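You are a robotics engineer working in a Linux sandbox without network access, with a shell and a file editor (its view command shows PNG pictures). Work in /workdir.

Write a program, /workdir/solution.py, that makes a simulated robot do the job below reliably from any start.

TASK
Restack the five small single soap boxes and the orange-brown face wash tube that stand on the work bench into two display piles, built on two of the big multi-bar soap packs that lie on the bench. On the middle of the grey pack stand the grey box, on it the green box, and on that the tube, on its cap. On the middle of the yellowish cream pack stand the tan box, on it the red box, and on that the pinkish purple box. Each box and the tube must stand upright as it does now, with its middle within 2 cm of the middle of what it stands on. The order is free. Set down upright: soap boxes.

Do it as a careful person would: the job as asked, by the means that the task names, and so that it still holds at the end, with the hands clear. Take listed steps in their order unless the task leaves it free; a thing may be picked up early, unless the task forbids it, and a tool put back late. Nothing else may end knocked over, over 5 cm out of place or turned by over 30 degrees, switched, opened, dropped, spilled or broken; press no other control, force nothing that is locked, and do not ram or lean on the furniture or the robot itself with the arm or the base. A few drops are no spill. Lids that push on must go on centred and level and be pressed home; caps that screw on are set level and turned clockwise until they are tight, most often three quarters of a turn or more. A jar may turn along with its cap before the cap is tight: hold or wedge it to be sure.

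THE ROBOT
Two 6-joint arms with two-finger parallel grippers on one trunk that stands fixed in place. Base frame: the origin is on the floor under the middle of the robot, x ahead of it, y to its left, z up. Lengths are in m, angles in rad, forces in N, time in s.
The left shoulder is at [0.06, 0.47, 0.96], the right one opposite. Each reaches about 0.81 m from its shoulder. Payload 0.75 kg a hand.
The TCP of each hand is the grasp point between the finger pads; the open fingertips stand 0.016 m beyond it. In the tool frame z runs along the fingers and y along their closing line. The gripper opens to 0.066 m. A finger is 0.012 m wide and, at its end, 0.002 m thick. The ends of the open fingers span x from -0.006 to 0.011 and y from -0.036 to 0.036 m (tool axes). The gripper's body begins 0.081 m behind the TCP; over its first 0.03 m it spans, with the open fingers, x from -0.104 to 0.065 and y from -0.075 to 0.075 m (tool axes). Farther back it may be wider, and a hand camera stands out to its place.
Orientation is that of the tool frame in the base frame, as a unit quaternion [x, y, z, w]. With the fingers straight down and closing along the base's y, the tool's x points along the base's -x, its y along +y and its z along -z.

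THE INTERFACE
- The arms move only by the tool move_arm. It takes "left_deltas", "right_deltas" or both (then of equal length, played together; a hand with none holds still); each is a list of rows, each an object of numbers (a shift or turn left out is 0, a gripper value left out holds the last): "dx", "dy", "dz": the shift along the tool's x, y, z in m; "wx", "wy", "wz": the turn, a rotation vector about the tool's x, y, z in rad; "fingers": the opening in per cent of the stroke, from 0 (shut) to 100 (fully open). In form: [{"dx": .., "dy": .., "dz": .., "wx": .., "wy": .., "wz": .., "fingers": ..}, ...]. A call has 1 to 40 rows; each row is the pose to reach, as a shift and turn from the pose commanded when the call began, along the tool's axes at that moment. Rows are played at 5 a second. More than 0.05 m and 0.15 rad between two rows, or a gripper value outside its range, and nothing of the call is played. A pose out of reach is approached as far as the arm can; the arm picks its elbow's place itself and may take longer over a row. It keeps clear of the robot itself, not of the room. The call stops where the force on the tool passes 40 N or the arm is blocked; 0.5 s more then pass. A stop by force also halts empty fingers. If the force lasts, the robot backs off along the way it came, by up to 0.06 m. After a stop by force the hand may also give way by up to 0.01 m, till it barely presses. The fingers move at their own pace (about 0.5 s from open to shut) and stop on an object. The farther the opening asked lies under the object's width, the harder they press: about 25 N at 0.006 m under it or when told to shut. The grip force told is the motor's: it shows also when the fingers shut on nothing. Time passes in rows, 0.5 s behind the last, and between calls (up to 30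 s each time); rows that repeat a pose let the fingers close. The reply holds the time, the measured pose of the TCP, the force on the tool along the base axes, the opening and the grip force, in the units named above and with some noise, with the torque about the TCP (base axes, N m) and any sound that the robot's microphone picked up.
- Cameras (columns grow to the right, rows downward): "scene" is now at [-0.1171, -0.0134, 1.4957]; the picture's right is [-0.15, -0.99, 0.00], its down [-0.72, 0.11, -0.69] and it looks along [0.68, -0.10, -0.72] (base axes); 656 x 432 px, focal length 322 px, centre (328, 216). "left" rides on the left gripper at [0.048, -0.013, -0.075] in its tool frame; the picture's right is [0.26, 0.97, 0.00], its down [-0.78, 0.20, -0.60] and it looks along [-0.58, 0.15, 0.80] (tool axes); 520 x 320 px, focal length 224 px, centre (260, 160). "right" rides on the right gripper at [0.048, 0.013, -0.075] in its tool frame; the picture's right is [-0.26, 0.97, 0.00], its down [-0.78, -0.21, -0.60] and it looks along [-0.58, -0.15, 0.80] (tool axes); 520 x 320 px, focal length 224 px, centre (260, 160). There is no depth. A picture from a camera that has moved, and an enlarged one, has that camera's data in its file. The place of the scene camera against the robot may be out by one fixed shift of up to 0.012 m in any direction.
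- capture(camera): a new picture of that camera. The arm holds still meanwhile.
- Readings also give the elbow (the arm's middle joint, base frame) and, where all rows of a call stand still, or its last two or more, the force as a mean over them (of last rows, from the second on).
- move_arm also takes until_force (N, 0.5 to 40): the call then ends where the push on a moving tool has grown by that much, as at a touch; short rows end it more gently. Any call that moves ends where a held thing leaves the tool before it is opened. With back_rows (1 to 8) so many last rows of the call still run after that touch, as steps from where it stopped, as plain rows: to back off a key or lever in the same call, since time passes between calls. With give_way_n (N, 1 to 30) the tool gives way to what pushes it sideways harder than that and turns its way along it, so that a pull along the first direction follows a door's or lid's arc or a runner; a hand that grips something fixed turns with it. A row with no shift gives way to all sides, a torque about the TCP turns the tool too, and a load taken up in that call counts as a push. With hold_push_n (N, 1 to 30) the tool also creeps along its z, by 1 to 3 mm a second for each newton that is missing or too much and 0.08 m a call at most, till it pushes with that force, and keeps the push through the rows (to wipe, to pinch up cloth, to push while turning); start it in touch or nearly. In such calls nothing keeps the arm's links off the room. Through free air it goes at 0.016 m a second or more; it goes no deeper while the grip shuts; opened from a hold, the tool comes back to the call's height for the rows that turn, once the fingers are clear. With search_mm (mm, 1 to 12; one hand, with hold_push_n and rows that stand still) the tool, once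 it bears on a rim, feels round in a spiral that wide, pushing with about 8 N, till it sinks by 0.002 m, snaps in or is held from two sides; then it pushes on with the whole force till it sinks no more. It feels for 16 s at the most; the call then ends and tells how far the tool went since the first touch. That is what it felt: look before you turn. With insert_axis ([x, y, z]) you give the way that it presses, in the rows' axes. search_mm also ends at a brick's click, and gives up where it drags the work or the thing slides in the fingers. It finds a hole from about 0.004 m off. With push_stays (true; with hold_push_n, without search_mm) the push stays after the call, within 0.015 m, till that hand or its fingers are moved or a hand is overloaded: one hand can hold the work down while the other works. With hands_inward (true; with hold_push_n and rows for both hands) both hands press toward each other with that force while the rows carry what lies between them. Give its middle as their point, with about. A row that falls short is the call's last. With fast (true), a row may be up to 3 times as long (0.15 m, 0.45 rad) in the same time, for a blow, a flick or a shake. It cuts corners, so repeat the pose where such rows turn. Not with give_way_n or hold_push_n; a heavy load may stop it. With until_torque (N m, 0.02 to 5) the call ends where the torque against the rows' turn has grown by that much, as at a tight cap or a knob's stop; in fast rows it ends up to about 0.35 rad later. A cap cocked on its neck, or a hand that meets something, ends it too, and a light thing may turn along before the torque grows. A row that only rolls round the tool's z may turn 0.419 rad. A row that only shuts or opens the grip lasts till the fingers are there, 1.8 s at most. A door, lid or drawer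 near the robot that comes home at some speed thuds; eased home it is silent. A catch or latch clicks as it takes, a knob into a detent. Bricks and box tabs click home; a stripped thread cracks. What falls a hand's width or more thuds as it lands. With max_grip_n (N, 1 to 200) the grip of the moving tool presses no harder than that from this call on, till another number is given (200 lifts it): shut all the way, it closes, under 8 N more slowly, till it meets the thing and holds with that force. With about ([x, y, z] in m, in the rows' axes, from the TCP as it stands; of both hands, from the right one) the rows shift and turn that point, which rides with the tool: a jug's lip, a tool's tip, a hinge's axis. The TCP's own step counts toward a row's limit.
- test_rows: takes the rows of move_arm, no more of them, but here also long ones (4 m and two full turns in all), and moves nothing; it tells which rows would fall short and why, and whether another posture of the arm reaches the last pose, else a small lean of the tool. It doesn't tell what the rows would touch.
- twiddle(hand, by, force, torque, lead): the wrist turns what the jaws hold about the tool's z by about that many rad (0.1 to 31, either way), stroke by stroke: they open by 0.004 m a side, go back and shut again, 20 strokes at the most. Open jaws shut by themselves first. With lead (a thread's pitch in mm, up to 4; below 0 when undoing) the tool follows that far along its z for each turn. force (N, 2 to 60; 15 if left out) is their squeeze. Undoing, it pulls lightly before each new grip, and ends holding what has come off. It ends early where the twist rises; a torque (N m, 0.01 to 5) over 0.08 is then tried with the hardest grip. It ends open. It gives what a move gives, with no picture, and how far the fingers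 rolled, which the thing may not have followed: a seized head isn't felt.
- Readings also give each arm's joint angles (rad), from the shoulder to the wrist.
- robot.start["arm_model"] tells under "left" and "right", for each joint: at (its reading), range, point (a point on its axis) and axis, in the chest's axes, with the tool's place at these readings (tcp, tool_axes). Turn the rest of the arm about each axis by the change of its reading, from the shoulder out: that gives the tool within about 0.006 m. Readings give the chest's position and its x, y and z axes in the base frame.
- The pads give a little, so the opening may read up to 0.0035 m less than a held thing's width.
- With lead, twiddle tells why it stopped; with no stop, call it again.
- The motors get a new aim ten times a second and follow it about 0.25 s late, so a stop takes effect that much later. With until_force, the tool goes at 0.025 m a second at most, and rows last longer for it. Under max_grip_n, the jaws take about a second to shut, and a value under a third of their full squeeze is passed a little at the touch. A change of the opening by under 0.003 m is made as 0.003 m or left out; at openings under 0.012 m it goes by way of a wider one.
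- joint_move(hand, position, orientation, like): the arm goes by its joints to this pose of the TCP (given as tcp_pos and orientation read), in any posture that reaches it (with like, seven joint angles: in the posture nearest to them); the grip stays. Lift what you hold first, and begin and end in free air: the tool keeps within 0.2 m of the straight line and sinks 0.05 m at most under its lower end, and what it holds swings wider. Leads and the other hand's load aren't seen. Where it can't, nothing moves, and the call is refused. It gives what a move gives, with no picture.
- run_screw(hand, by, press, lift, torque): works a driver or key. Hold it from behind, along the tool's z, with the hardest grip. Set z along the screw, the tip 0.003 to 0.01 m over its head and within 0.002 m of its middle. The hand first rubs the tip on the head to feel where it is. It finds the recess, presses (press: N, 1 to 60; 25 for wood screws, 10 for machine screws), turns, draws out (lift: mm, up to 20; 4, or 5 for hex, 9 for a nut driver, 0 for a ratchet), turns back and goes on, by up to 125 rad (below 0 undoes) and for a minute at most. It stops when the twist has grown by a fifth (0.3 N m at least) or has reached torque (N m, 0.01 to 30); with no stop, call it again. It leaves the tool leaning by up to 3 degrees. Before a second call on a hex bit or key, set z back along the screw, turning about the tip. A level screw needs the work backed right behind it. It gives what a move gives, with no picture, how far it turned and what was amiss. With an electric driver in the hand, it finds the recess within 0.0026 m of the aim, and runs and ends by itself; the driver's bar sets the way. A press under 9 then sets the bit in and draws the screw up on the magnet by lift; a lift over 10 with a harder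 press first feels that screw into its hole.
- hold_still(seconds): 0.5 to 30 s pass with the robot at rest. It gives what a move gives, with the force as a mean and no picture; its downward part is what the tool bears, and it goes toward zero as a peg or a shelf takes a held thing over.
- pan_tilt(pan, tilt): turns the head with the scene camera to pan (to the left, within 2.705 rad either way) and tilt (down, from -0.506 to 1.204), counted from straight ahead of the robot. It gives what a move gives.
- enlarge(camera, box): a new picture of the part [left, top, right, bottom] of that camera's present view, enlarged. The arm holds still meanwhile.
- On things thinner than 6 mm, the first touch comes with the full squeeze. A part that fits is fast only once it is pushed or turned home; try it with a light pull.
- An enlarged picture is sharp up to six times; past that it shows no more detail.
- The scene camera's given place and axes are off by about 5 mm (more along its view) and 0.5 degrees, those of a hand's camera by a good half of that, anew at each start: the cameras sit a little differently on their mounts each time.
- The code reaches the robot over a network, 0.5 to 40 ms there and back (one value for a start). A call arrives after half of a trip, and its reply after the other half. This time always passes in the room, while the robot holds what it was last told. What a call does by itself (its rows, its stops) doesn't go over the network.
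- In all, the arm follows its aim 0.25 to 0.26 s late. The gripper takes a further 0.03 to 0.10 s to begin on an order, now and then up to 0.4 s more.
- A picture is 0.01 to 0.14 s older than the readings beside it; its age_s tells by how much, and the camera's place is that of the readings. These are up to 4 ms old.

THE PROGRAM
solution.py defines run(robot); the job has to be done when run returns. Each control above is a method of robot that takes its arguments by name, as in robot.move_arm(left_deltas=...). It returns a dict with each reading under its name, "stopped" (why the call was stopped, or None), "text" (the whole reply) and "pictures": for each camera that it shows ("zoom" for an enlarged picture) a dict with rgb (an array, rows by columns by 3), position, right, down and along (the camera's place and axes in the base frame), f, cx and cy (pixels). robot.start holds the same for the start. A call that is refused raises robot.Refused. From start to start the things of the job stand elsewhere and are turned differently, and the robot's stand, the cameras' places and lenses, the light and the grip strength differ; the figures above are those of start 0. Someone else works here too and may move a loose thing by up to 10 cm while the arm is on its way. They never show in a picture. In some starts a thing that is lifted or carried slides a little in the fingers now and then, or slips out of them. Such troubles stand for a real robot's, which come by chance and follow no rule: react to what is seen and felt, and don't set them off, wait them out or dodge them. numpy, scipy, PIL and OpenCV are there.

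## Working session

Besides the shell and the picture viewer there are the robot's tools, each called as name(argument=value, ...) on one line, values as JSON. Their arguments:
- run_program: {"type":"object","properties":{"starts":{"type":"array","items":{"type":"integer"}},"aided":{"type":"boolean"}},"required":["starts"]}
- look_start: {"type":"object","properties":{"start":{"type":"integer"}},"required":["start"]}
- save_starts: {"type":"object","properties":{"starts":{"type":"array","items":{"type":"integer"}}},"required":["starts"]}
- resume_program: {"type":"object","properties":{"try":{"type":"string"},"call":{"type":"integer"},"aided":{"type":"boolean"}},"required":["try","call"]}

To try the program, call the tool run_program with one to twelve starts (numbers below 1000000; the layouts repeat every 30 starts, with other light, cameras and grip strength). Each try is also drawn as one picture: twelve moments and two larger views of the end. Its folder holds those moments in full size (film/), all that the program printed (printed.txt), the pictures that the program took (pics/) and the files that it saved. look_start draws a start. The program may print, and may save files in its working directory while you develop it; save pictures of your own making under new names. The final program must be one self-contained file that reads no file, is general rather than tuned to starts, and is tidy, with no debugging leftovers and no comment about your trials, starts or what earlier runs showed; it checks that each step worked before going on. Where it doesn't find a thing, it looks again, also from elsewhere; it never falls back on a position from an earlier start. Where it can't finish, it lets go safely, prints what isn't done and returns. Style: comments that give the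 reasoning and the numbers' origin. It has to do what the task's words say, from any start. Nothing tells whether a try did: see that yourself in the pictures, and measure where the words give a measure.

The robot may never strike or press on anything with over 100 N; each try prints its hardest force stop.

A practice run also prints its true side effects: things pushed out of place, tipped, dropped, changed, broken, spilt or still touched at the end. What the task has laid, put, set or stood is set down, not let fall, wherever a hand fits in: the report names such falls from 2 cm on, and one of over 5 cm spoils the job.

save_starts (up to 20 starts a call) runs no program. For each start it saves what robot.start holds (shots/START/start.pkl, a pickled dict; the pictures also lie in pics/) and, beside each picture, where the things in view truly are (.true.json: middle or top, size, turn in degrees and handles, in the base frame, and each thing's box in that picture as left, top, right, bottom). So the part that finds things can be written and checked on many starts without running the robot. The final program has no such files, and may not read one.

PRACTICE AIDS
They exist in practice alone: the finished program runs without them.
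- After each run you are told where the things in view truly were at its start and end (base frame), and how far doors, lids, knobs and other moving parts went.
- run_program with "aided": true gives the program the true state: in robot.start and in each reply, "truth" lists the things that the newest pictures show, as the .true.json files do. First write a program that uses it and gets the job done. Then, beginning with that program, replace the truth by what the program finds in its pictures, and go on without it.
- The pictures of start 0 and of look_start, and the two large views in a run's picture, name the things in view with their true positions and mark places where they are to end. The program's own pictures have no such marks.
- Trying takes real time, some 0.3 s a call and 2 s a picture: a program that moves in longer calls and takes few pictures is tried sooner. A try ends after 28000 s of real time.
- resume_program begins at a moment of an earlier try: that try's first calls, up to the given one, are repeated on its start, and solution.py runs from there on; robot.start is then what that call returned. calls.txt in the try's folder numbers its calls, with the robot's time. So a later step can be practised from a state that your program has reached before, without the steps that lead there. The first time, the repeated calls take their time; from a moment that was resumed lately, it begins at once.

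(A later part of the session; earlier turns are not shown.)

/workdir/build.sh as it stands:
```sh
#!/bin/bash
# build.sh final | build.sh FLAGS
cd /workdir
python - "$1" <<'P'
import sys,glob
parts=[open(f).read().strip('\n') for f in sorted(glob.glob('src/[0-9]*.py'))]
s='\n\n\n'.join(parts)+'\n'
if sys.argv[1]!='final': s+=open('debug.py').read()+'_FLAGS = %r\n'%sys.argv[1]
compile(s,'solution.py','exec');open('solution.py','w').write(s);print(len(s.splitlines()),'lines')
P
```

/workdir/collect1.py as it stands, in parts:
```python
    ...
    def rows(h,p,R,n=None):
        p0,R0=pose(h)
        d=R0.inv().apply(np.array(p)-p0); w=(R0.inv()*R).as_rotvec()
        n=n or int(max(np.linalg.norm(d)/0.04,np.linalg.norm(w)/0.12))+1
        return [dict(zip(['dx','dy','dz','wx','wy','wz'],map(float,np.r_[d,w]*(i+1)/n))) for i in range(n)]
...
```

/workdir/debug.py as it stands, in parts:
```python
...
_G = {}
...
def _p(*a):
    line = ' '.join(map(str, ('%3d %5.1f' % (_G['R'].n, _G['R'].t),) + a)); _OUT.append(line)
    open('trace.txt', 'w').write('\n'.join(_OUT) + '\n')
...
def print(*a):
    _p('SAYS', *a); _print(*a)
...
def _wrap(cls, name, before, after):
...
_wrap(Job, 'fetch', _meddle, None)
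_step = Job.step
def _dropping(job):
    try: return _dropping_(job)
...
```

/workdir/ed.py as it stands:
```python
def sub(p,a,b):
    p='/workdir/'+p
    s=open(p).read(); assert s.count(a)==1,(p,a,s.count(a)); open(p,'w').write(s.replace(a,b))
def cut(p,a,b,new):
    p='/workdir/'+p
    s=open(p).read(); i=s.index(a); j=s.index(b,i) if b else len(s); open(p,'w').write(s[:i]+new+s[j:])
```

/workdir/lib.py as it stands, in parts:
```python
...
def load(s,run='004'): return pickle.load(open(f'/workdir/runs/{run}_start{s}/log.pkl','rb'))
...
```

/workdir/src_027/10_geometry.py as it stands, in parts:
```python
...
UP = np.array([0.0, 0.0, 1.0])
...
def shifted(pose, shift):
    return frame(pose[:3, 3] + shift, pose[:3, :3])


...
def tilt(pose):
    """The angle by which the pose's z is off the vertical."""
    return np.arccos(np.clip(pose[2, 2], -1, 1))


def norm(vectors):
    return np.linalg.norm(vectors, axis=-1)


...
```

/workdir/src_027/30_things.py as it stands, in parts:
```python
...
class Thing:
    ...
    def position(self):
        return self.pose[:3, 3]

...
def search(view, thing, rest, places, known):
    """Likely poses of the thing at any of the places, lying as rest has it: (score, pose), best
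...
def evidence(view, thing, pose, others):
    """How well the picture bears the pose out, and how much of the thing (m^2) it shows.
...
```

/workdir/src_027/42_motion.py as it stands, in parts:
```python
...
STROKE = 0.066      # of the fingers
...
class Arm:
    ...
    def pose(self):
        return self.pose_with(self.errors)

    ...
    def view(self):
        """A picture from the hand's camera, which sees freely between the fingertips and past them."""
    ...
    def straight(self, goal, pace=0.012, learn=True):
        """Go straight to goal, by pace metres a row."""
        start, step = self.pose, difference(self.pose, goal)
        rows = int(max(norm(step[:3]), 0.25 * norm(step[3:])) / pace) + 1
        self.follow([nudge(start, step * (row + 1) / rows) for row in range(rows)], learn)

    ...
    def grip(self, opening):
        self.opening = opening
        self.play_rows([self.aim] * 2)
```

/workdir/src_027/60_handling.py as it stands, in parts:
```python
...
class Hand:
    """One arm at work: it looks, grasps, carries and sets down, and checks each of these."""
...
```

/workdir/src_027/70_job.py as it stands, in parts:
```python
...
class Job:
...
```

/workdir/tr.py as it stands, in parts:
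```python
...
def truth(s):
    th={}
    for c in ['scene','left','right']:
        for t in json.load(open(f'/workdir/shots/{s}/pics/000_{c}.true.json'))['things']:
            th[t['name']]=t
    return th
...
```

View /workdir/m.png

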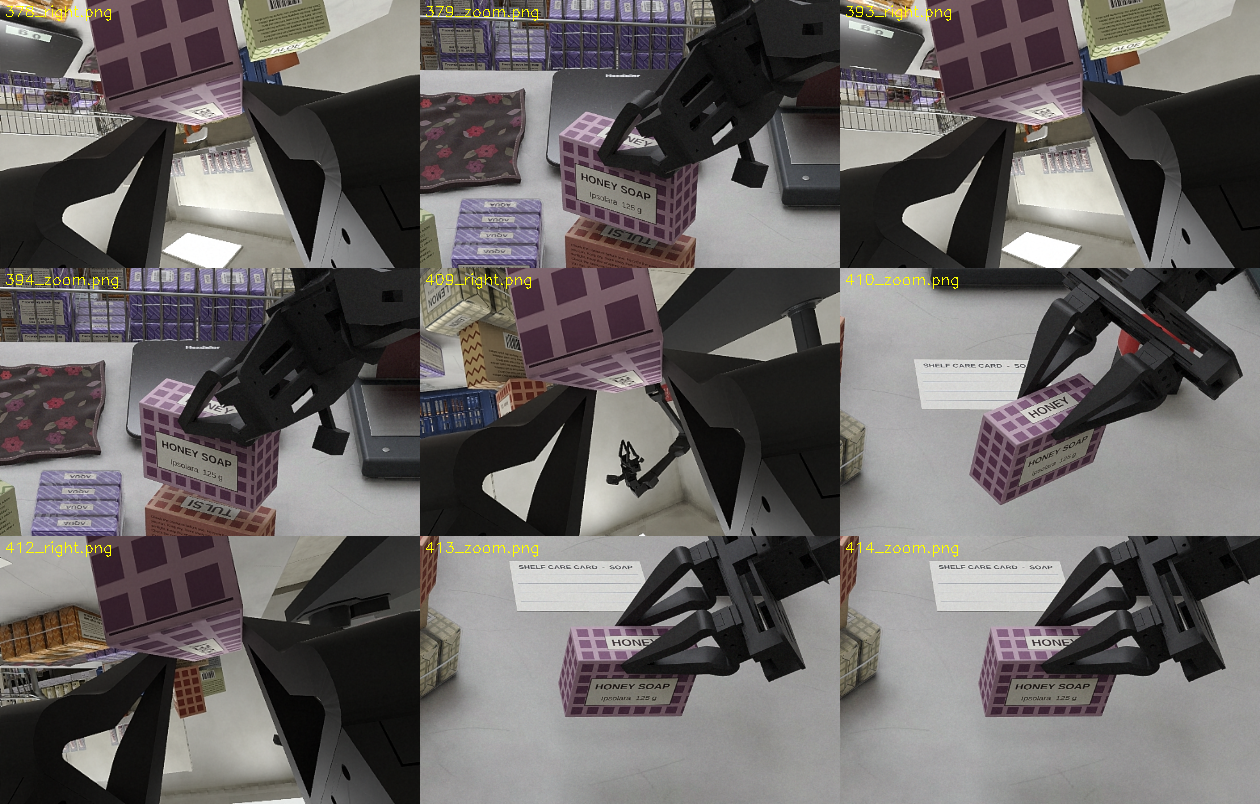

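```bash
cd /workdir && grep -v "still .* b\(0.[7-9]\|1\)" runs/032_start171/trace.txt | awk '$1>=245' | cut -c1-150 | head -70
```

```text
247 236.8   sight red box [0.1 -0.1 0.1|-0.1 0.1 -0.0] red x1.39/57 tan x1.06/48 creak0.67/75 dq [ 0.2  0.1  0.3  1.6  1.9 -4. ] [13.6  6.2  1.5 -2.3 
247 236.8 PICK right red box lean 53 head 90 [ 0.  0. 12.] 0.066
250 241.4   sight red box [0.2 -0.8 -0.8|-0.0 -0.0 -0.1] red x1.31/25
252 243.2   sight red box [0.2 -0.0 -0.0|0.0 -0.0 0.0] red x1.30/16
254 245.1   sight red box [0.1 0.2 -0.2|0.0 0.0 0.1] red x1.16/17
256 246.5   load [0.2 -0.8 0.1|-0.1 0.4 -0.2] b1.13 a17 w36.4 err [-0.9 -0.9 -0.6] tilt 0/0.4
258 248.4   load [0.2 -0.1 -0.3|0.0 -0.2 -0.0] b1.15 a17 w36.4 err [-0.1 -1.7 -0.3] tilt 0/0.1
260 252.7   load [-0.9 0.1 -1.0|0.0 -0.9 -0.0] b1.25 a16 w36.4 err [-0.7 -0.3  0.2] tilt 1/0.5
262 255.3   load [0.5 -0.2 0.4|0.0 0.5 -0.0] b1.37 a16 w36.4 err [-1.5  0.8 -0.4] tilt 1/0.5
264 255.3 PUT [ 533.5  -10.3 1001.5]
265 255.3   watch [1.4 -0.7 0.2|-0.1 -0.1 -0.1] b1.35 a65 err [-0.2  0.1 -0.3] tilt 1/0.4 [ 532.3  -10.4 1055.7]
270 261.1   load [0.0 0.1 0.3|-0.0 0.2 0.0] b1.33 a16 w36.4 err [-1.2  0.1 -0.5] tilt 1/0.3
271 261.1   watch [0.8 -0.1 1.0|0.1 -0.0 -0.1] b1.28 a63 err [-0.4  0.  -1.5] tilt 0/0.2 [ 535.1  -10.5 1022.5]
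275 264.9   load [0.3 -0.2 -0.2|0.0 -0.2 -0.0] b1.22 a16 w36.4 err [-0.3  0.2  0.6] tilt 0/0.2
278 264.9   watch [-0.3 0.0 -0.4|-0.0 0.1 0.0] b1.27 a62 err [0.4 0.3 0.2] tilt 0/0.2 [ 532.9  -11.2 1008.2]
281 269.5   letgo [-0.0 1.0 0.9|0.5 -0.5 -0.1]
293 278.2   still grey box b0.05 a95 r0.73 err [ 0.8 -0.  -0.5] tilt 0/0.0
296 278.2 plan purple box -> purple box 8.6 168
299 295.3   sight purple box [-0.4 0.5 0.4|0.0 0.0 0.0] purpx1.19/57 dq [-0.   0.1  0.4  1.6  1.8 -4.2] [13.7  7.1  1.9 -2.5  0.7 -0.4]
299 295.3 PICK right purple box lean 15 head -90 [0. 0. 0.] 0.066
302 303.5   sight purple box [-0.0 -0.2 -0.2|0.0 0.0 0.0] purpx1.07/48
304 305.2   sight purple box [-0.2 0.1 -0.0|0.0 0.0 0.0] purpx1.08/49
307 307.9   sight purple box [-0.1 -0.2 -0.1|0.0 0.0 -0.0] purpx1.11/47
309 309.2   load [-0.1 -0.0 0.1|0.0 -0.2 0.1] b1.19 a47 w36.4 err [ 0.9 -0.4 -0.3] tilt 0/0.2
311 311.2   load [0.0 0.1 0.1|0.0 0.0 -0.0] b1.21 a46 w36.4 err [ 1.6 -0.9  0.5] tilt 1/0.9
314 323.2   load [2.5 0.3 9.6|-0.0 0.3 0.0] b1.19 a43 w36.4 err [ 3.3 -0.8  0.3] tilt 1/0.7
316 326.6   load [0.0 0.1 0.4|0.0 0.0 0.0] b1.20 a44 w36.4 err [ 2.7 -0.7  0.2] tilt 1/0.3
316 326.6 PUT [ 520.  -480.   881.7]
317 326.6   watch [-0.7 0.4 -0.8|-0.1 0.0 0.0] b1.19 a28 err [ 3.  -1.3  0.4] tilt 0/0.3 [ 519.4 -480.8  936.4]
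319 329.2   load [-0.5 0.0 -0.4|-0.0 0.0 -0.0] b1.19 a44 w36.4 err [ 2.4 -0.  -0.5] tilt 0/0.1
320 329.2   watch [-0.0 0.1 0.0|-0.0 -0.0 0.0] b1.14 a28 err [ 2.4  0.  -0.4] tilt 0/0.1 [ 518.9 -479.4  901.6]
322 331.1   load [0.0 -0.1 0.1|-0.0 -0.0 0.0] b1.20 a44 w36.4 err [ 2.2 -0.4 -0.4] tilt 0/0.1
323 331.1   watch [-0.0 0.2 0.0|-0.0 -0.0 0.0] b1.14 a28 err [ 2.1 -0.2 -0.4] tilt 0/0.1 [ 520.6 -479.7  889.6]
327 335.7   letgo [0.4 0.5 -0.4|0.4 -0.2 0.3]
342 345.0 plan purple box -> purple box 2.7 48
345 352.6   sight purple box [-0.0 0.1 -0.1|0.1 -0.0 -0.1] purpx1.22/57 dq [-0.1  0.1  0.5  1.6  1.8 -4.2] [13.   7.8  1.1 -2.8  0.9 -0.6]
345 352.6 PICK right purple box lean 53 head -60 [0. 0. 0.] 0.066
348 356.6   sight purple box [-0.2 0.4 0.2|0.0 -0.1 -0.0] purpx1.19/21
350 358.3   sight purple box [-0.1 0.3 -0.1|0.0 -0.0 0.0] purpx1.07/20
352 360.0   sight purple box [-0.1 -0.1 -0.2|0.0 -0.0 -0.0] purpx0.95/21
354 361.4   load [0.7 -0.4 -0.1|0.0 1.3 -0.0] b1.12 a21 w36.4 err [ 2.5  0.7 -0.8] tilt 0/1.3
356 363.4   load [-0.1 0.2 -0.2|-0.0 -0.2 -0.0] b1.17 a21 w36.4 err [2.1 0.6 0. ] tilt 0/1.1
358 370.2   load [1.6 0.6 0.9|0.0 -2.4 -0.0] b1.23 a20 w36.4 err [-0.6  1.1 -0.8] tilt 2/1.5
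360 373.7   load [-0.2 -0.8 -0.1|0.0 -0.3 0.0] b1.01 a20 w36.4 err [-1.1  1.4 -0.2] tilt 3/2.5
363 373.7 PUT [ 534.6   -9.5 1065.5]
364 373.7   watch [-0.3 -0.7 0.8|0.1 -0.2 0.0] b1.29 a54 err [-1.4  0.7  0.6] tilt 3/2.6 [ 534.    -9.8 1118.6]
370 380.9   load [0.3 0.5 -0.2|0.0 0.2 -0.0] b1.20 a19 w36.4 err [-1.2  0.7  1. ] tilt 0/0.2
371 380.9   watch [-0.3 -0.3 0.5|0.0 -0.1 0.0] b1.20 a53 err [-1.5  0.4  1.5] tilt 0/0.2 [ 534.   -10.1 1084.5]
374 383.6   load [0.3 0.1 0.1|-0.0 0.4 0.0] b1.24 a19 w36.4 err [-1.8  0.7  0.6] tilt 1/0.2
378 383.6   watch [-0.8 -0.1 -0.0|0.1 0.0 -0.0] b1.16 a54 err [-2.6  0.5  2.6] tilt 0/0.2 [ 534.9  -10.9 1072.6]
381 388.4   letgo [0.3 0.9 0.4|0.8 -0.4 -0.2]
394 398.4   still grey box b0.07 a95 r0.73 err [ 0.8 -0.  -0.5] tilt 0/0.0
397 398.4 plan tube -> tube 3.1 48
402 406.1   still grey box b0.18 a103 r0.73 err [ 0.8 -0.  -0.5] tilt 0/0.0
403 406.1   sight tube [-0.7 1.2 0.2|0.3 0.1 -0.0] tubee0.91/109 red x0.14/21 purpx0.87/81 greex0.40/0 greyk0.18/13 greyx0.65/4 dq [ 0.6 -0.  -0.2 -1.
403 406.1 PICK left tube lean 60 head -96 [  0.   0. -12.] 0.066
408 411.5   still grey box b0.19 a103 r0.72 err [ 0.8 -0.  -0.5] tilt 0/0.0
409 411.5   sight tube [0.0 0.1 -0.2|0.0 -0.0 0.0] tubee1.20/49
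411 414.4   sight tube [0.0 0.1 -0.2|0.0 0.0 0.0] tubee1.19/49
413 416.1   sight tube [-0.0 0.0 -0.2|0.0 0.0 0.0] tubee1.00/17
415 417.8   load [0.7 1.1 0.0|0.1 0.0 0.1] b1.19 a57 w50.0 err [ 1.2  1.2 -0.6] tilt 0/0.0
417 420.1   load [-0.0 0.0 0.4|0.1 0.1 0.1] b1.20 a66 w49.7 err [0.6 1.  0.1] tilt 1/0.6
419 424.4   load [-0.7 0.0 -0.3|-0.4 -0.1 -0.2] b1.11 a71 w49.7 err [0.4 0.1 0.8] tilt 0/0.1
421 427.8   load [-1.1 -0.0 0.3|1.1 -0.0 0.6] b0.84 a79 w49.7 err [-0.1 -0.9  0.9] tilt 0/0.2
424 427.8   still grey box b0.04 a96 r0.74 err [ 0.7 -0.  -0.5] tilt 0/0.0
424 427.8 PUT [ 534.8  182.4 1121.5]
424 427.8   watch [0.0 0.0 0.0|0.0 0.0 -0.0] b0.04 a96 err [-0.1  0.1  0.9] tilt 0/0.2 [ 535.4  180.7 1175.9]
426 431.3   load [0.1 -0.0 -0.1|-0.4 0.1 -0.3] b0.91 a75 w49.7 err [0.  0.2 0.5] tilt 1/0.4
426 431.3   watch [0.0 0.0 0.0|0.0 0.0 -0.0] b0.91 a75 err [0.  0.2 0.5] tilt 1/0.4 [ 534.5  182.7 1142.5]
428 433.3   load [0.5 0.0 0.2|0.1 -0.1 0.0] b0.82 a74 w49.7 err [-0.1  0.  -0.3] tilt 0/0.3
```

```bash
cd /workdir && cat t45.py | head -60; cat replay.py | head -50
```

```text
from lib import *
import sys
run,name=sys.argv[1],sys.argv[2]; L=logof(run)[0]; ims=[]
for n,(k,kw,d) in enumerate(L,1):
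    if k=='enlarge' and int(sys.argv[3])<=n<=int(sys.argv[4]):
        p=d['pictures']['zoom']; v=View(p)
        for t in d['truth']:
            if t['name']==TRUE[name] and p['f']>1200 and np.abs(v.project(np.array(t['centre']))-v.size/2).max()<70:
                im=p['rgb'].copy(); cv2.putText(im,str(n),(5,30),0,1,(255,0,0),2); ims.append(im)
mont(ims[:12],'pics/a.png',4,0.6)
# replays a logged run call by call (arguments ignored) and stops at a given call
import sys,os,pickle,cv2,numpy as np
class Stop(BaseException): pass
class Replay:
    class Refused(Exception): pass
    def __init__(s,run,until):
        s.L,s.start=pickle.load(open(f'/workdir/runs/{run}/log.pkl','rb'));s.n=0;s.until=until
    def __getattr__(s,k):
        def f(**kw):
            if s.n>=s.until: raise Stop()
            k0,kw0,d=s.L[s.n];s.n+=1
            if k0!=k: raise Stop('diverged at %d: %s for %s'%(s.n,k,k0))
            d=dict(d)
            if d.get('pictures'): d['pictures']={c:dict(p,rgb=cv2.imdecode(p['rgb'],1)) for c,p in d['pictures'].items()}
            return d
        return f
```

```bash
cd /workdir && python - <<'P'
import glob,re,numpy as np
tot=0;rows=[]
for f in sorted(glob.glob('runs/0[12-3]*/trace.txt')):
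    run=f.split('/')[1]
    if int(run[:3])<16: continue
    cur='';k=0
    for l in open(f):
        if ' PICK ' in l: cur=l.split('PICK')[1].strip()[:52];k=0
        m=re.search(r'load \[(.*?)\|(.*?)\] (b\S+ a\d+)',l)
        if m:
            tot+=1;k+=1
            d=np.array(m.group(1).split(),float);w=np.array(m.group(2).split(),float)
            if (not d.any() and not w.any()) or np.linalg.norm(d)>12:
                if not d.any() and float(m.group(3).split()[0][1:])>0.6 and int(m.group(3).split()[1][1:])>10: continue
                rows.append('%s %s #%d %s | %s'%(run,l.split()[0],k,l.split('load')[1].strip()[:78],cur))
print(tot,len(rows));print('\n'.join(rows))
P
```

```text
2386 72
016_start36 172 #1 [-0.0 -0.0 0.0|0.0 0.0 0.0] b0.44 a1 w31.8 err [-2.5  2.2 -0. ] tilt 0/0.0 | left tube lean 68 head 47 [0. 0. 5.] 0.066
016_start36 174 #2 [-0.0 -0.0 0.0|0.0 0.0 0.0] b0.08 a0 w29.0 err [-2.2  1.9 16.3] tilt 1/0.3 | left tube lean 68 head 47 [0. 0. 5.] 0.066
016_start36 177 #3 [17.4 -1.2 5.6|0.1 0.6 0.1] b1.01 a80 w29.0 err [-1.9  1.2 -0.4] tilt 2/1.4 | left tube lean 68 head 47 [0. 0. 5.] 0.066
016_start36 501 #6 [0.0 -0.0 -0.0|0.0 0.0 0.0] b0.28 a12 w63.3 err [-0.6 -1.7 -0.1] tilt 89/90.2 | left grey box lean 15 head -25 [18. -8.  0.] 0.066
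016_start36 868 #3 [0.0 -0.0 0.0|0.0 0.0 0.0] b0.55 a43 w63.3 err [-2.9  2.4  2.2] tilt 91/91.1 | left grey box lean 22 head -107 [ 0. -8.  0.] 0.066
016_start36 871 #4 [0.0 -0.0 0.0|0.0 0.0 0.0] b0.60 a44 w63.3 err [-2.4  2.1  1.9] tilt 89/89.8 | left grey box lean 22 head -107 [ 0. -8.  0.] 0.066
016_start36 873 #5 [0.0 -0.0 0.0|0.0 0.0 0.0] b0.59 a45 w63.3 err [-1.4  2.1  2.9] tilt 89/89.8 | left grey box lean 22 head -107 [ 0. -8.  0.] 0.066
016_start36 1037 #1 [0.0 0.0 -0.0|0.0 0.0 0.0] b0.73 a5 w50.8 err [-3.5 -0.3  1.3] tilt 95/95.4 | left tube lean 13 head -137 [  0.  -6. -12.] 0.066
016_start36 1039 #2 [0.0 0.0 -0.0|0.0 0.0 0.0] b0.54 a14 w50.8 err [-3.6 -0.8  1.5] tilt 94/95.1 | left tube lean 13 head -137 [  0.  -6. -12.] 0.066
016_start39 173 #1 [0.0 -0.0 0.0|0.0 0.0 0.0] b0.73 a1 w51.1 err [-0.5  0.1 -0. ] tilt 0/0.0 | left tube lean 60 head 82 [  0.   0. -12.] 0.066
016_start39 175 #2 [0.0 -0.0 0.0|0.0 0.0 0.0] b0.80 a1 w51.1 err [-0.5 -0.5  0.5] tilt 0/0.1 | left tube lean 60 head 82 [  0.   0. -12.] 0.066
016_start42 161 #1 [0.0 -0.0 0.0|0.0 0.0 0.0] b0.41 a0 w31.0 err [ 2.6 -0.6 -0. ] tilt 0/0.0 | left tube lean 75 head 74 [0. 0. 5.] 0.066
016_start42 163 #2 [0.0 -0.0 0.0|0.0 0.0 0.0] b0.42 a0 w31.0 err [ 2.6 -0.4  0.1] tilt 0/0.2 | left tube lean 75 head 74 [0. 0. 5.] 0.066
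018_start47 117 #2 [19.8 1.7 17.7|-0.0 3.0 -0.1] b0.95 a13 w36.4 err [-1.9 -1.2 -2.4] tilt 0/3.5 | right red box lean 45 head 89 [0. 0. 0.] 0.066
018_start47 437 #1 [-0.0 -0.0 0.0|0.0 0.0 0.0] b0.93 a5 w32.0 err [1.7 0.1 0. ] tilt 0/0.0 | left tube lean 75 head -17 [0. 0. 5.] 0.066
018_start47 439 #2 [-0.0 -0.0 0.0|0.0 0.0 0.0] b0.95 a4 w32.0 err [1.9 0.9 0.4] tilt 1/0.7 | left tube lean 75 head -17 [0. 0. 5.] 0.066
019_start72 321 #1 [-0.0 0.0 -0.0|0.0 0.0 0.0] b0.11 a0 w35.4 err [-2.   0.2  0. ] tilt 0/0.0 | left tube lean 75 head 74 [  0.   0. -15.] 0.066
019_start72 323 #2 [-0.0 0.0 -0.0|0.0 0.0 0.0] b0.84 a2 w35.4 err [-2.9 -0.2  0. ] tilt 1/0.7 | left tube lean 75 head 74 [  0.   0. -15.] 0.066
019_start73 331 #1 [0.0 0.0 0.0|0.0 0.0 0.0] b0.62 a1 w31.7 err [-0.8  1.2  0. ] tilt 0/0.0 | left tube lean 75 head 57 [0. 0. 5.] 0.066
019_start73 333 #2 [0.0 0.0 0.0|0.0 0.0 0.0] b0.67 a1 w31.7 err [-1.6  2.1  0.3] tilt 0/0.3 | left tube lean 75 head 57 [0. 0. 5.] 0.066
019_start78 335 #2 [16.9 0.0 5.5|-0.0 -0.2 -0.1] b1.16 a66 w28.5 err [ 1.5 -1.2  0.7] tilt 1/0.3 | left tube lean 68 head -34 [0. 0. 5.] 0.066
020_start80 376 #1 [-0.0 -0.0 -0.0|0.0 0.0 0.0] b0.12 a0 w34.3 err [0.2 1.9 0. ] tilt 0/0.0 | left tube lean 75 head 73 [  0.   0. -15.] 0.066
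020_start80 378 #2 [-0.0 -0.0 -0.0|0.0 0.0 0.0] b0.51 a1 w34.3 err [0.1 1.3 0.3] tilt 0/0.2 | left tube lean 75 head 73 [  0.   0. -15.] 0.066
020_start83 332 #1 [0.0 0.0 0.0|0.0 0.0 0.0] b0.37 a4 w34.8 err [ 1.2 -1.   0. ] tilt 0/0.0 | left tube lean 75 head 52 [  0.   0. -15.] 0.066
020_start83 334 #2 [0.0 0.0 0.0|0.0 0.0 0.0] b0.43 a1 w34.8 err [ 0.4 -1.  -0.8] tilt 0/0.4 | left tube lean 75 head 52 [  0.   0. -15.] 0.066
020_start84 431 #1 [-0.0 -0.0 -0.0|0.0 0.0 0.0] b0.23 a2 w35.4 err [ 0.8 -1.3  0. ] tilt 0/0.0 | left tube lean 75 head 35 [  0.   0. -15.] 0.066
020_start84 433 #2 [-0.0 -0.0 -0.0|0.0 0.0 0.0] b0.41 a4 w35.4 err [ 0.2 -1.2  0.4] tilt 0/0.3 | left tube lean 75 head 35 [  0.   0. -15.] 0.066
021_start89 340 #1 [-0.0 0.0 -0.0|0.0 0.0 0.0] b0.96 a2 w34.2 err [ 1.3 -0.2  0. ] tilt 0/0.0 | left tube lean 75 head 65 [  0.   0. -15.] 0.066
021_start89 342 #2 [-0.0 0.0 -0.0|0.0 0.0 0.0] b1.08 a3 w34.2 err [ 0.8  0.9 -0. ] tilt 1/0.6 | left tube lean 75 head 65 [  0.   0. -15.] 0.066
021_start91 334 #1 [0.0 0.0 0.0|0.0 0.0 0.0] b0.98 a2 w31.2 err [-2.3  0.7  0. ] tilt 0/0.0 | left tube lean 68 head 9 [0. 0. 5.] 0.066
021_start91 336 #2 [0.0 0.0 0.0|0.0 0.0 0.0] b1.14 a3 w31.2 err [-3.2  0.1 -0.5] tilt 1/0.4 | left tube lean 68 head 9 [0. 0. 5.] 0.066
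021_start94 380 #1 [0.0 0.0 0.0|0.0 0.0 0.0] b1.10 a5 w50.6 err [-2.8 -0.3  0. ] tilt 0/0.0 | left tube lean 60 head 90 [  0.   0. -12.] 0.066
021_start94 382 #2 [0.0 0.0 0.0|0.0 0.0 0.0] b1.16 a7 w49.9 err [-2.4  1.1  0. ] tilt 0/0.4 | left tube lean 60 head 90 [  0.   0. -12.] 0.066
022_start95 161 #1 [0.0 -0.0 0.0|0.0 0.0 0.0] b0.59 a0 w32.0 err [-1.7  0.2  0. ] tilt 0/0.0 | left tube lean 68 head 75 [0. 0. 5.] 0.066
022_start95 163 #2 [0.0 -0.0 0.0|0.0 0.0 0.0] b0.66 a1 w32.0 err [-1.   0.1 -0.7] tilt 0/0.2 | left tube lean 68 head 75 [0. 0. 5.] 0.066
022_start96 160 #1 [0.0 0.0 0.0|0.0 0.0 0.0] b0.52 a3 w33.4 err [-2.2  1.   0. ] tilt 0/0.0 | left tube lean 68 head 47 [0. 0. 5.] 0.066
022_start96 162 #2 [0.0 0.0 0.0|0.0 0.0 0.0] b0.13 a0 w33.4 err [-2.4  1.5  0.3] tilt 0/0.3 | left tube lean 68 head 47 [0. 0. 5.] 0.066
022_start97 715 #1 [0.0 0.0 0.0|0.0 0.0 0.0] b0.94 a7 w52.4 err [-6.4 -1.6  2.8] tilt 95/93.3 | left tube lean 19 head -114 [  0.  -6. -12.] 0.066
022_start97 717 #2 [0.0 0.0 0.0|0.0 0.0 0.0] b0.81 a8 w52.4 err [-6.8 -2.1  2.9] tilt 95/93.4 | left tube lean 19 head -114 [  0.  -6. -12.] 0.066
023_start101 61 #1 [-0.0 -0.0 -0.0|0.0 0.0 0.0] b0.76 a1 w29.1 err [ 2.6 -2.   0. ] tilt 1/0.0 | left tube lean 60 head 6 [ 0.  0. 25.] 0.06
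023_start101 63 #2 [-0.0 -0.0 -0.0|0.0 0.0 0.0] b1.01 a2 w29.1 err [ 2.6 -1.9 -0.2] tilt 1/1.2 | left tube lean 60 head 6 [ 0.  0. 25.] 0.06
023_start92 164 #2 [5.9 -0.5 20.4|-0.1 0.6 -0.2] b1.04 a53 w36.3 err [-2.7 -2.6 -0.4] tilt 0/0.4 | left grey box lean 15 head 91 [ 0.  0. 12.] 0.055
023_start98 59 #1 [-0.0 -0.0 -0.0|0.0 0.0 0.0] b1.01 a2 w50.4 err [-0.2 -0.5  0. ] tilt 0/0.0 | left tube lean 60 head 78 [  0.   0. -12.] 0.066
023_start98 61 #2 [-0.0 -0.0 -0.0|0.0 0.0 0.0] b1.18 a5 w50.4 err [-0.  -1.1 -0.1] tilt 0/0.2 | left tube lean 60 head 78 [  0.   0. -12.] 0.066
024_start84 59 #1 [-0.0 0.0 -0.0|0.0 0.0 0.0] b0.27 a3 w34.8 err [-1.1  1.7  0. ] tilt 0/0.0 | left tube lean 75 head 34 [  0.   0. -15.] 0.066
024_start84 61 #2 [-0.0 0.0 -0.0|0.0 0.0 0.0] b0.50 a3 w34.8 err [-1.4  1.6 -0.2] tilt 1/0.8 | left tube lean 75 head 34 [  0.   0. -15.] 0.066
024_start84 113 #2 [19.6 -0.3 17.5|0.1 -1.0 0.0] b0.84 a12 w36.2 err [-0.9 -0.2 -0.5] tilt 0/0.5 | left grey box lean 53 head -90 [ 0.  0. 12.] 0.066
024_start84 379 #2 [15.5 -0.2 14.7|0.0 -6.3 -0.1] b0.73 a11 w36.5 err [0.1 0.3 5.8] tilt 0/6.6 | right purple box lean 53 head 90 [0. 0. 0.] 0.066
024_start93 219 #2 [7.3 0.3 23.0|0.1 -0.0 0.1] b1.16 a39 w36.4 err [ 0.2 -0.4 -0.6] tilt 0/0.6 | right tan box lean 15 head 90 [0. 0. 0.] 0.066
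025_start112 120 #3 [28.0 0.3 15.8|0.1 -0.4 -0.0] b1.05 a67 w36.4 err [0.5 0.7 0.1] tilt 0/0.8 | left tan box lean 60 head -90 [ 0.  0. 12.] 0.066
025_start122 418 #1 [0.0 -0.0 0.0|0.0 0.0 0.0] b0.97 a7 w49.6 err [-0.9 -0.1  0. ] tilt 0/0.0 | left tube lean 60 head -90 [  0.   0. -12.] 0.066
025_start125 390 #1 [0.0 0.0 0.0|0.0 0.0 0.0] b0.39 a0 w35.1 err [-0.3  0.   0. ] tilt 0/0.0 | left tube lean 75 head 74 [  0.   0. -15.] 0.066
025_start125 392 #2 [0.0 0.0 0.0|0.0 0.0 0.0] b1.03 a3 w35.1 err [ 0.1 -0.5  0.4] tilt 1/0.6 | left tube lean 75 head 74 [  0.   0. -15.] 0.066
025_start84 326 #1 [-0.0 0.0 -0.0|0.0 0.0 0.0] b0.24 a4 w34.8 err [0.1 0.4 0. ] tilt 0/0.0 | left tube lean 75 head 37 [  0.   0. -15.] 0.066
025_start84 328 #2 [-0.0 0.0 -0.0|0.0 0.0 0.0] b0.52 a3 w34.8 err [ 0.  -0.1 -0.2] tilt 0/0.4 | left tube lean 75 head 37 [  0.   0. -15.] 0.066
026_start127 378 #1 [0.0 -0.0 -0.0|0.0 0.0 0.0] b1.03 a3 w35.7 err [-3.2  1.7  0. ] tilt 0/0.0 | left tube lean 75 head 67 [  0.   0. -15.] 0.066
026_start127 380 #2 [0.0 -0.0 -0.0|0.0 0.0 0.0] b1.11 a5 w35.7 err [-4.   1.2 -0.3] tilt 1/0.6 | left tube lean 75 head 67 [  0.   0. -15.] 0.066
026_start129 228 #2 [17.5 0.2 30.5|0.1 0.2 0.2] b1.05 a39 w36.6 err [-0.1 -0.6  0.4] tilt 0/1.1 | left green box lean 30 head -90 [0. 0. 0.] 0.055
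026_start129 400 #1 [-0.0 -0.0 -0.0|0.0 0.0 0.0] b0.21 a0 w49.9 err [-2.8 -0.2  0. ] tilt 0/0.0 | left tube lean 60 head 68 [  0.   0. -12.] 0.066
026_start129 402 #2 [-0.0 -0.0 -0.0|0.0 0.0 0.0] b0.35 a0 w49.9 err [-2.4 -0.1  0.8] tilt 0/0.1 | left tube lean 60 head 68 [  0.   0. -12.] 0.066
026_start131 324 #2 [16.9 0.2 5.8|0.0 -2.5 -0.0] b1.16 a15 w36.4 err [ 2.1 -0.9  0.1] tilt 0/0.1 | right purple box lean 60 head 90 [-18.   0.  12.] 0.
026_start131 404 #1 [0.0 -0.0 0.0|0.0 0.0 0.0] b0.59 a6 w35.4 err [-1.9 -0.   0. ] tilt 0/0.0 | left tube lean 75 head 7 [  0.   0. -15.] 0.066
026_start131 406 #2 [0.0 -0.0 0.0|0.0 0.0 0.0] b0.80 a5 w35.4 err [-1.6 -0.1 -0.6] tilt 0/0.3 | left tube lean 75 head 7 [  0.   0. -15.] 0.066
027_start140 424 #1 [0.0 -0.0 -0.0|0.0 0.0 0.0] b0.10 a0 w35.9 err [-2.1  0.8  0. ] tilt 0/0.0 | left tube lean 75 head 73 [  0.   0. -15.] 0.066
027_start140 426 #2 [0.0 -0.0 -0.0|0.0 0.0 0.0] b0.66 a3 w35.9 err [-2.2  1.5 -0.2] tilt 0/0.4 | left tube lean 75 head 73 [  0.   0. -15.] 0.066
027_start143 328 #1 [-0.0 0.0 -0.0|0.0 0.0 0.0] b0.30 a3 w34.0 err [-2.9  1.3  0. ] tilt 0/0.0 | left tube lean 75 head 53 [  0.   0. -15.] 0.066
027_start143 330 #2 [-0.0 0.0 -0.0|0.0 0.0 0.0] b0.33 a3 w34.0 err [-2.7  1.3 -0.2] tilt 1/0.6 | left tube lean 75 head 53 [  0.   0. -15.] 0.066
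027_start144 328 #1 [0.0 -0.0 0.0|0.0 0.0 0.0] b0.21 a6 w36.0 err [-1.3  0.3  0. ] tilt 0/0.0 | left tube lean 75 head 38 [  0.   0. -15.] 0.066
027_start144 330 #2 [0.0 -0.0 0.0|0.0 0.0 0.0] b0.46 a2 w36.0 err [-1.6 -0.4 -0.4] tilt 0/0.2 | left tube lean 75 head 38 [  0.   0. -15.] 0.066
032_start170 426 #1 [-0.0 -0.0 0.0|0.0 0.0 0.0] b0.10 a0 w35.9 err [-2.9 -0.1  0. ] tilt 0/0.0 | left tube lean 75 head 72 [  0.   0. -15.] 0.066
032_start170 428 #2 [-0.0 -0.0 0.0|0.0 0.0 0.0] b0.50 a2 w35.9 err [-3.1  0.1 -0.4] tilt 0/0.3 | left tube lean 75 head 72 [  0.   0. -15.] 0.066
032_start171 80 #2 [6.6 -0.5 21.0|0.0 0.1 -0.2] b0.90 a43 w36.4 err [-1.5 -0.1 -0. ] tilt 0/0.1 | left grey box lean 15 head -90 [0. 0. 0.] 0.066
```

```bash
cd /workdir && python - <<'P'
from ed import sub
sub('debug.py',"_step = Job.step\n","""def _tih(b, r, view, thing, hand, held, others):
    be, ar = evidence(view, thing, r, others); t = _G['R'].truth.get(thing.name)
    _G.setdefault('cams', []).append('%s b%.2f a%.0f e%s' % ('head' if norm(view.eye - hand[:3, 3]) > 0.2 else 'hand', be, ar * 1e4, None if t is None else np.round((r[:3, 3] - t['centre']) * 1e3 - _G.get('off', 0))))
_wrap(globals(), 'track_in_hand', None, _tih)
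_check = Hand.check_load
def _sliding(s):
    _G['cams'] = []
    if _G.pop('skip', False): _p('  (check skipped)'); return 0.0
    r = _check(s)
    if r is None or r > 0.008 or len(_G['cams']) > 1: _p('    CAMS', 'NONE' if r is None else '%.0f' % (r * 1e3), *_G['cams'])
    if _G.pop('fresh', False) and 's' in _FLAGS and tilt(s.load.pose) < 0.2:
        rng = _G.setdefault('rng', np.random.default_rng(int(abs(s.scene.things['tube'].position[0]) * 1e7)))
        if rng.random() < (0.7 if not _G.get('slidlast') else 0.15):
            top = 0.032 - (s.arm.pose[2, 3] - s.load.position[2]) if s.load.is_box else 0.033
            by = rng.uniform(0.6, 1.1) * top; _G['skip'] = rng.random() < 0.5; _G['slidlast'] = True
            s.arm.grip(min(STROKE, s.arm.width + 0.012)); s.arm.straight(shifted(s.arm.pose, by * UP)); s.arm.grip(0.0); _p('SLIDE %.0f' % (by * 1e3))
        else: _G['slidlast'] = False
    return r
Hand.check_load = _sliding
_wrap(Hand, 'close_in', None, lambda *a: _G.update(fresh=True))
_step = Job.step
""")
P
./build.sh xs
```

```text
2199 lines
```

run_program(starts=[171,141,174,175], aided=true)

```text
start 171: the program ran to its end; ended at 600 s after 591 calls; force stops 0; side effects: none; picture: runs/033_start171/film.png
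truly, at the start (base frame, m): menthol soap box middle [0.386, 0.194, 0.882], turned 90.0 degrees; dusty rose soap pack middle [0.527, 0.169, 0.879], turned -8.0 degrees; shea soap box middle [0.405, -0.063, 0.882], turned 90.0 degrees; dusty lemon soap pack middle [0.53, -0.021, 0.878], turned 44.0 degrees; aloe soap box middle [0.474, 0.326, 0.882], turned 90.0 degrees; tulsi soap box middle [0.357, -0.207, 0.882], turned 90.0 degrees; honey soap box middle [0.521, -0.309, 0.882], turned 90.0 degrees; clay face wash tube middle [0.578, 0.317, 0.935], turned 174.0 degrees
truly, at the end (base frame, m): menthol soap box middle [0.528, 0.167, 0.941], turned -59.0 degrees; dusty rose soap pack middle [0.527, 0.169, 0.879], turned -8.0 degrees; shea soap box middle [0.532, -0.019, 0.938], turned 58.0 degrees; dusty lemon soap pack middle [0.53, -0.021, 0.878], turned 44.0 degrees; aloe soap box middle [0.532, 0.168, 1.005], turned 121.0 degrees; tulsi soap box middle [0.534, -0.019, 1.002], turned 65.0 degrees; honey soap box middle [0.536, -0.019, 1.066], turned 50.0 degrees; clay face wash tube middle [0.53, 0.167, 1.122], turned -164.0 degrees
truly, parts that move: stamp's sprung foot slides from 0 (shut) to 12 (open) mm: -0 at the start, -0 to -0 on the way, -0 at the end; label printer lid turns from 0 (shut) to 105 (open) degrees: -0 at the start, -0 to -0 on the way, -0 at the end; top pedestal drawer slides from 0 (shut) to 455 (open) mm: 0 at the start, 0 to 0 on the way, 0 at the end; print key slides from 0 (shut) to 2 (open) mm: -0 at the start, -0 to -0 on the way, -0 at the end; kitchen scale tare button slides from 0 (shut) to 2 (open) mm: -0 at the start, -0 to -0 on the way, -0 at the end; scan key slides from 0 (shut) to 2 (open) mm: -0 at the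 start, -0 to -0 on the way, -0 at the end; spray bottle trigger turns from 0 (shut) to 20 (open) degrees: -0 at the start, -0 to -0 on the way, -0 at the end
Trouble: the left arm fell short (stopped in row 8 (left hand): the held thing left the tool; the commanded pose is now the measured one).
Trouble: the right arm fell short (stopped in row 6 (right hand): the held thing left the tool; the commanded pose is now the measured one).
Both piles stand.

start 141: the program ran to its end; ended at 479 s after 439 calls; force stops 0; side effects: none; picture: runs/033_start141/film.png
truly, at the start (base frame, m): menthol soap box middle [0.386, 0.194, 0.882], turned 90.0 degrees; dusty rose soap pack middle [0.527, 0.169, 0.879], turned -8.0 degrees; shea soap box middle [0.405, -0.063, 0.882], turned 90.0 degrees; dusty lemon soap pack middle [0.53, -0.021, 0.878], turned 44.0 degrees; aloe soap box middle [0.474, 0.326, 0.882], turned 90.0 degrees; tulsi soap box middle [0.357, -0.207, 0.882], turned 90.0 degrees; honey soap box middle [0.521, -0.309, 0.882], turned 90.0 degrees; clay face wash tube middle [0.578, 0.317, 0.935], turned 174.0 degrees
truly, at the end (base frame, m): menthol soap box middle [0.53, 0.168, 0.941], turned 157.0 degrees; dusty rose soap pack middle [0.527, 0.169, 0.879], turned -8.0 degrees; shea soap box middle [0.532, -0.02, 0.938], turned 134.0 degrees; dusty lemon soap pack middle [0.53, -0.021, 0.878], turned 44.0 degrees; aloe soap box middle [0.531, 0.168, 1.005], turned 142.0 degrees; tulsi soap box middle [0.533, -0.018, 1.002], turned 58.0 degrees; honey soap box middle [0.535, -0.018, 1.066], turned -129.0 degrees; clay face wash tube middle [0.534, 0.168, 1.122], turned -163.0 degrees
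truly, parts that move: stamp's sprung foot slides from 0 (shut) to 12 (open) mm: -0 at the start, -0 to -0 on the way, -0 at the end; scan key slides from 0 (shut) to 2 (open) mm: -0 at the start, -0 to -0 on the way, -0 at the end; label printer lid turns from 0 (shut) to 105 (open) degrees: -0 at the start, -0 to -0 on the way, -0 at the end; kitchen scale tare button slides from 0 (shut) to 2 (open) mm: -0 at the start, -0 to -0 on the way, -0 at the end; print key slides from 0 (shut) to 2 (open) mm: -0 at the start, -0 to -0 on the way, -0 at the end; top pedestal drawer slides from 0 (shut) to 455 (open) mm: 0 at the start, 0 to 0 on the way, 0 at the end; spray bottle trigger turns from 0 (shut) to 20 (open) degrees: -0 at the start, -0 to -0 on the way, -0 at the end
Both piles stand.

start 174: the program ran to its end; ended at 530 s after 548 calls; force stops 2, the hardest at 40 N; side effects: none; picture: runs/033_start174/film.png
truly, at the start (base frame, m): menthol soap box middle [0.369, 0.105, 0.882], turned 90.0 degrees; dusty rose soap pack middle [0.589, 0.122, 0.879], turned -21.0 degrees; shea soap box middle [0.374, -0.098, 0.882], turned 90.0 degrees; dusty lemon soap pack middle [0.495, -0.106, 0.878], turned 47.0 degrees; aloe soap box middle [0.471, 0.129, 0.882], turned 90.0 degrees; tulsi soap box middle [0.432, -0.306, 0.882], turned 90.0 degrees; honey soap box middle [0.529, -0.315, 0.882], turned 90.0 degrees; clay face wash tube middle [0.439, 0.356, 0.935], turned -144.0 degrees
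truly, at the end (base frame, m): menthol soap box middle [0.589, 0.121, 0.941], turned 122.0 degrees; dusty rose soap pack middle [0.589, 0.122, 0.879], turned -21.0 degrees; shea soap box middle [0.494, -0.106, 0.938], turned 63.0 degrees; dusty lemon soap pack middle [0.495, -0.106, 0.878], turned 47.0 degrees; aloe soap box middle [0.588, 0.12, 1.005], turned 146.0 degrees; tulsi soap box middle [0.496, -0.107, 1.002], turned 62.0 degrees; honey soap box middle [0.498, -0.107, 1.066], turned 70.0 degrees; clay face wash tube middle [0.587, 0.119, 1.122], turned 116.0 degrees
truly, parts that move: stamp's sprung foot slides from 0 (shut) to 12 (open) mm: -0 at the start, -0 to -0 on the way, -0 at the end; spray bottle trigger turns from 0 (shut) to 20 (open) degrees: -0 at the start, -0 to -0 on the way, -0 at the end; kitchen scale tare button slides from 0 (shut) to 2 (open) mm: -0 at the start, -0 to -0 on the way, -0 at the end; scan key slides from 0 (shut) to 2 (open) mm: -0 at the start, -0 to -0 on the way, -0 at the end; print key slides from 0 (shut) to 2 (open) mm: -0 at the start, -0 to -0 on the way, -0 at the end; top pedestal drawer slides from 0 (shut) to 455 (open) mm: 0 at the start, 0 to 0 on the way, 0 at the end
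Trouble: the right hand is held back.
Trouble: the right arm fell short (stopped in row 5 (right hand): the force on the tool passed its limit at 40 N (the readings are from after the stop); the commanded pose is now the measured one).
Trouble: the right arm fell short (stopped in row 3 (right hand): the force on the tool passed its limit at 40 N (the readings are from after the stop); the commanded pose is now the measured one).
Both piles stand.

start 175: the program ran to its end; ended at 442 s after 424 calls; force stops 0; side effects: none; picture: runs/033_start175/film.png
truly, at the start (base frame, m): menthol soap box middle [0.376, 0.251, 0.882], turned 90.0 degrees; dusty rose soap pack middle [0.535, 0.276, 0.879], turned 134.0 degrees; shea soap box middle [0.363, -0.015, 0.882], turned 90.0 degrees; dusty lemon soap pack middle [0.493, 0.006, 0.878], turned 153.0 degrees; aloe soap box middle [0.318, 0.373, 0.882], turned 90.0 degrees; tulsi soap box middle [0.413, -0.204, 0.882], turned 90.0 degrees; honey soap box middle [0.475, -0.37, 0.882], turned 90.0 degrees; clay face wash tube middle [0.475, 0.433, 0.935], turned 81.0 degrees; shelf care card middle [0.62, -0.17, 0.85], turned -90.0 degrees; dusty aqua soap pack middle [0.67, 0.15, 0.878], turned 90.0 degrees
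truly, at the end (base frame, m): menthol soap box middle [0.536, 0.273, 0.941], turned -23.0 degrees; dusty rose soap pack middle [0.535, 0.276, 0.879], turned 134.0 degrees; shea soap box middle [0.494, 0.007, 0.938], turned 101.0 degrees; dusty lemon soap pack middle [0.493, 0.006, 0.878], turned 153.0 degrees; aloe soap box middle [0.535, 0.273, 1.005], turned 149.0 degrees; tulsi soap box middle [0.495, 0.008, 1.002], turned 78.0 degrees; honey soap box middle [0.497, 0.009, 1.066], turned -131.0 degrees; clay face wash tube middle [0.535, 0.272, 1.122], turned 110.0 degrees
truly, parts that move: stamp's sprung foot slides from 0 (shut) to 12 (open) mm: -0 at the start, -0 to -0 on the way, -0 at the end; scan key slides from 0 (shut) to 2 (open) mm: -0 at the start, -0 to -0 on the way, -0 at the end; print key slides from 0 (shut) to 2 (open) mm: -0 at the start, -0 to -0 on the way, -0 at the end; spray bottle trigger turns from 0 (shut) to 20 (open) degrees: -0 at the start, -0 to -0 on the way, -0 at the end; top pedestal drawer slides from 0 (shut) to 455 (open) mm: 0 at the start, 0 to 0 on the way, 0 at the end; kitchen scale tare button slides from 0 (shut) to 2 (open) mm: -0 at the start, -0 to -0 on the way, -0 at the end; label printer lid turns from 0 (shut) to 105 (open) degrees: -0 at the start, -0 to -0 on the way, -0 at the end
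Trouble: the left arm fell short (stopped in row 7 (left hand): the held thing left the tool; the commanded pose is now the measured one).
Both piles stand.
```

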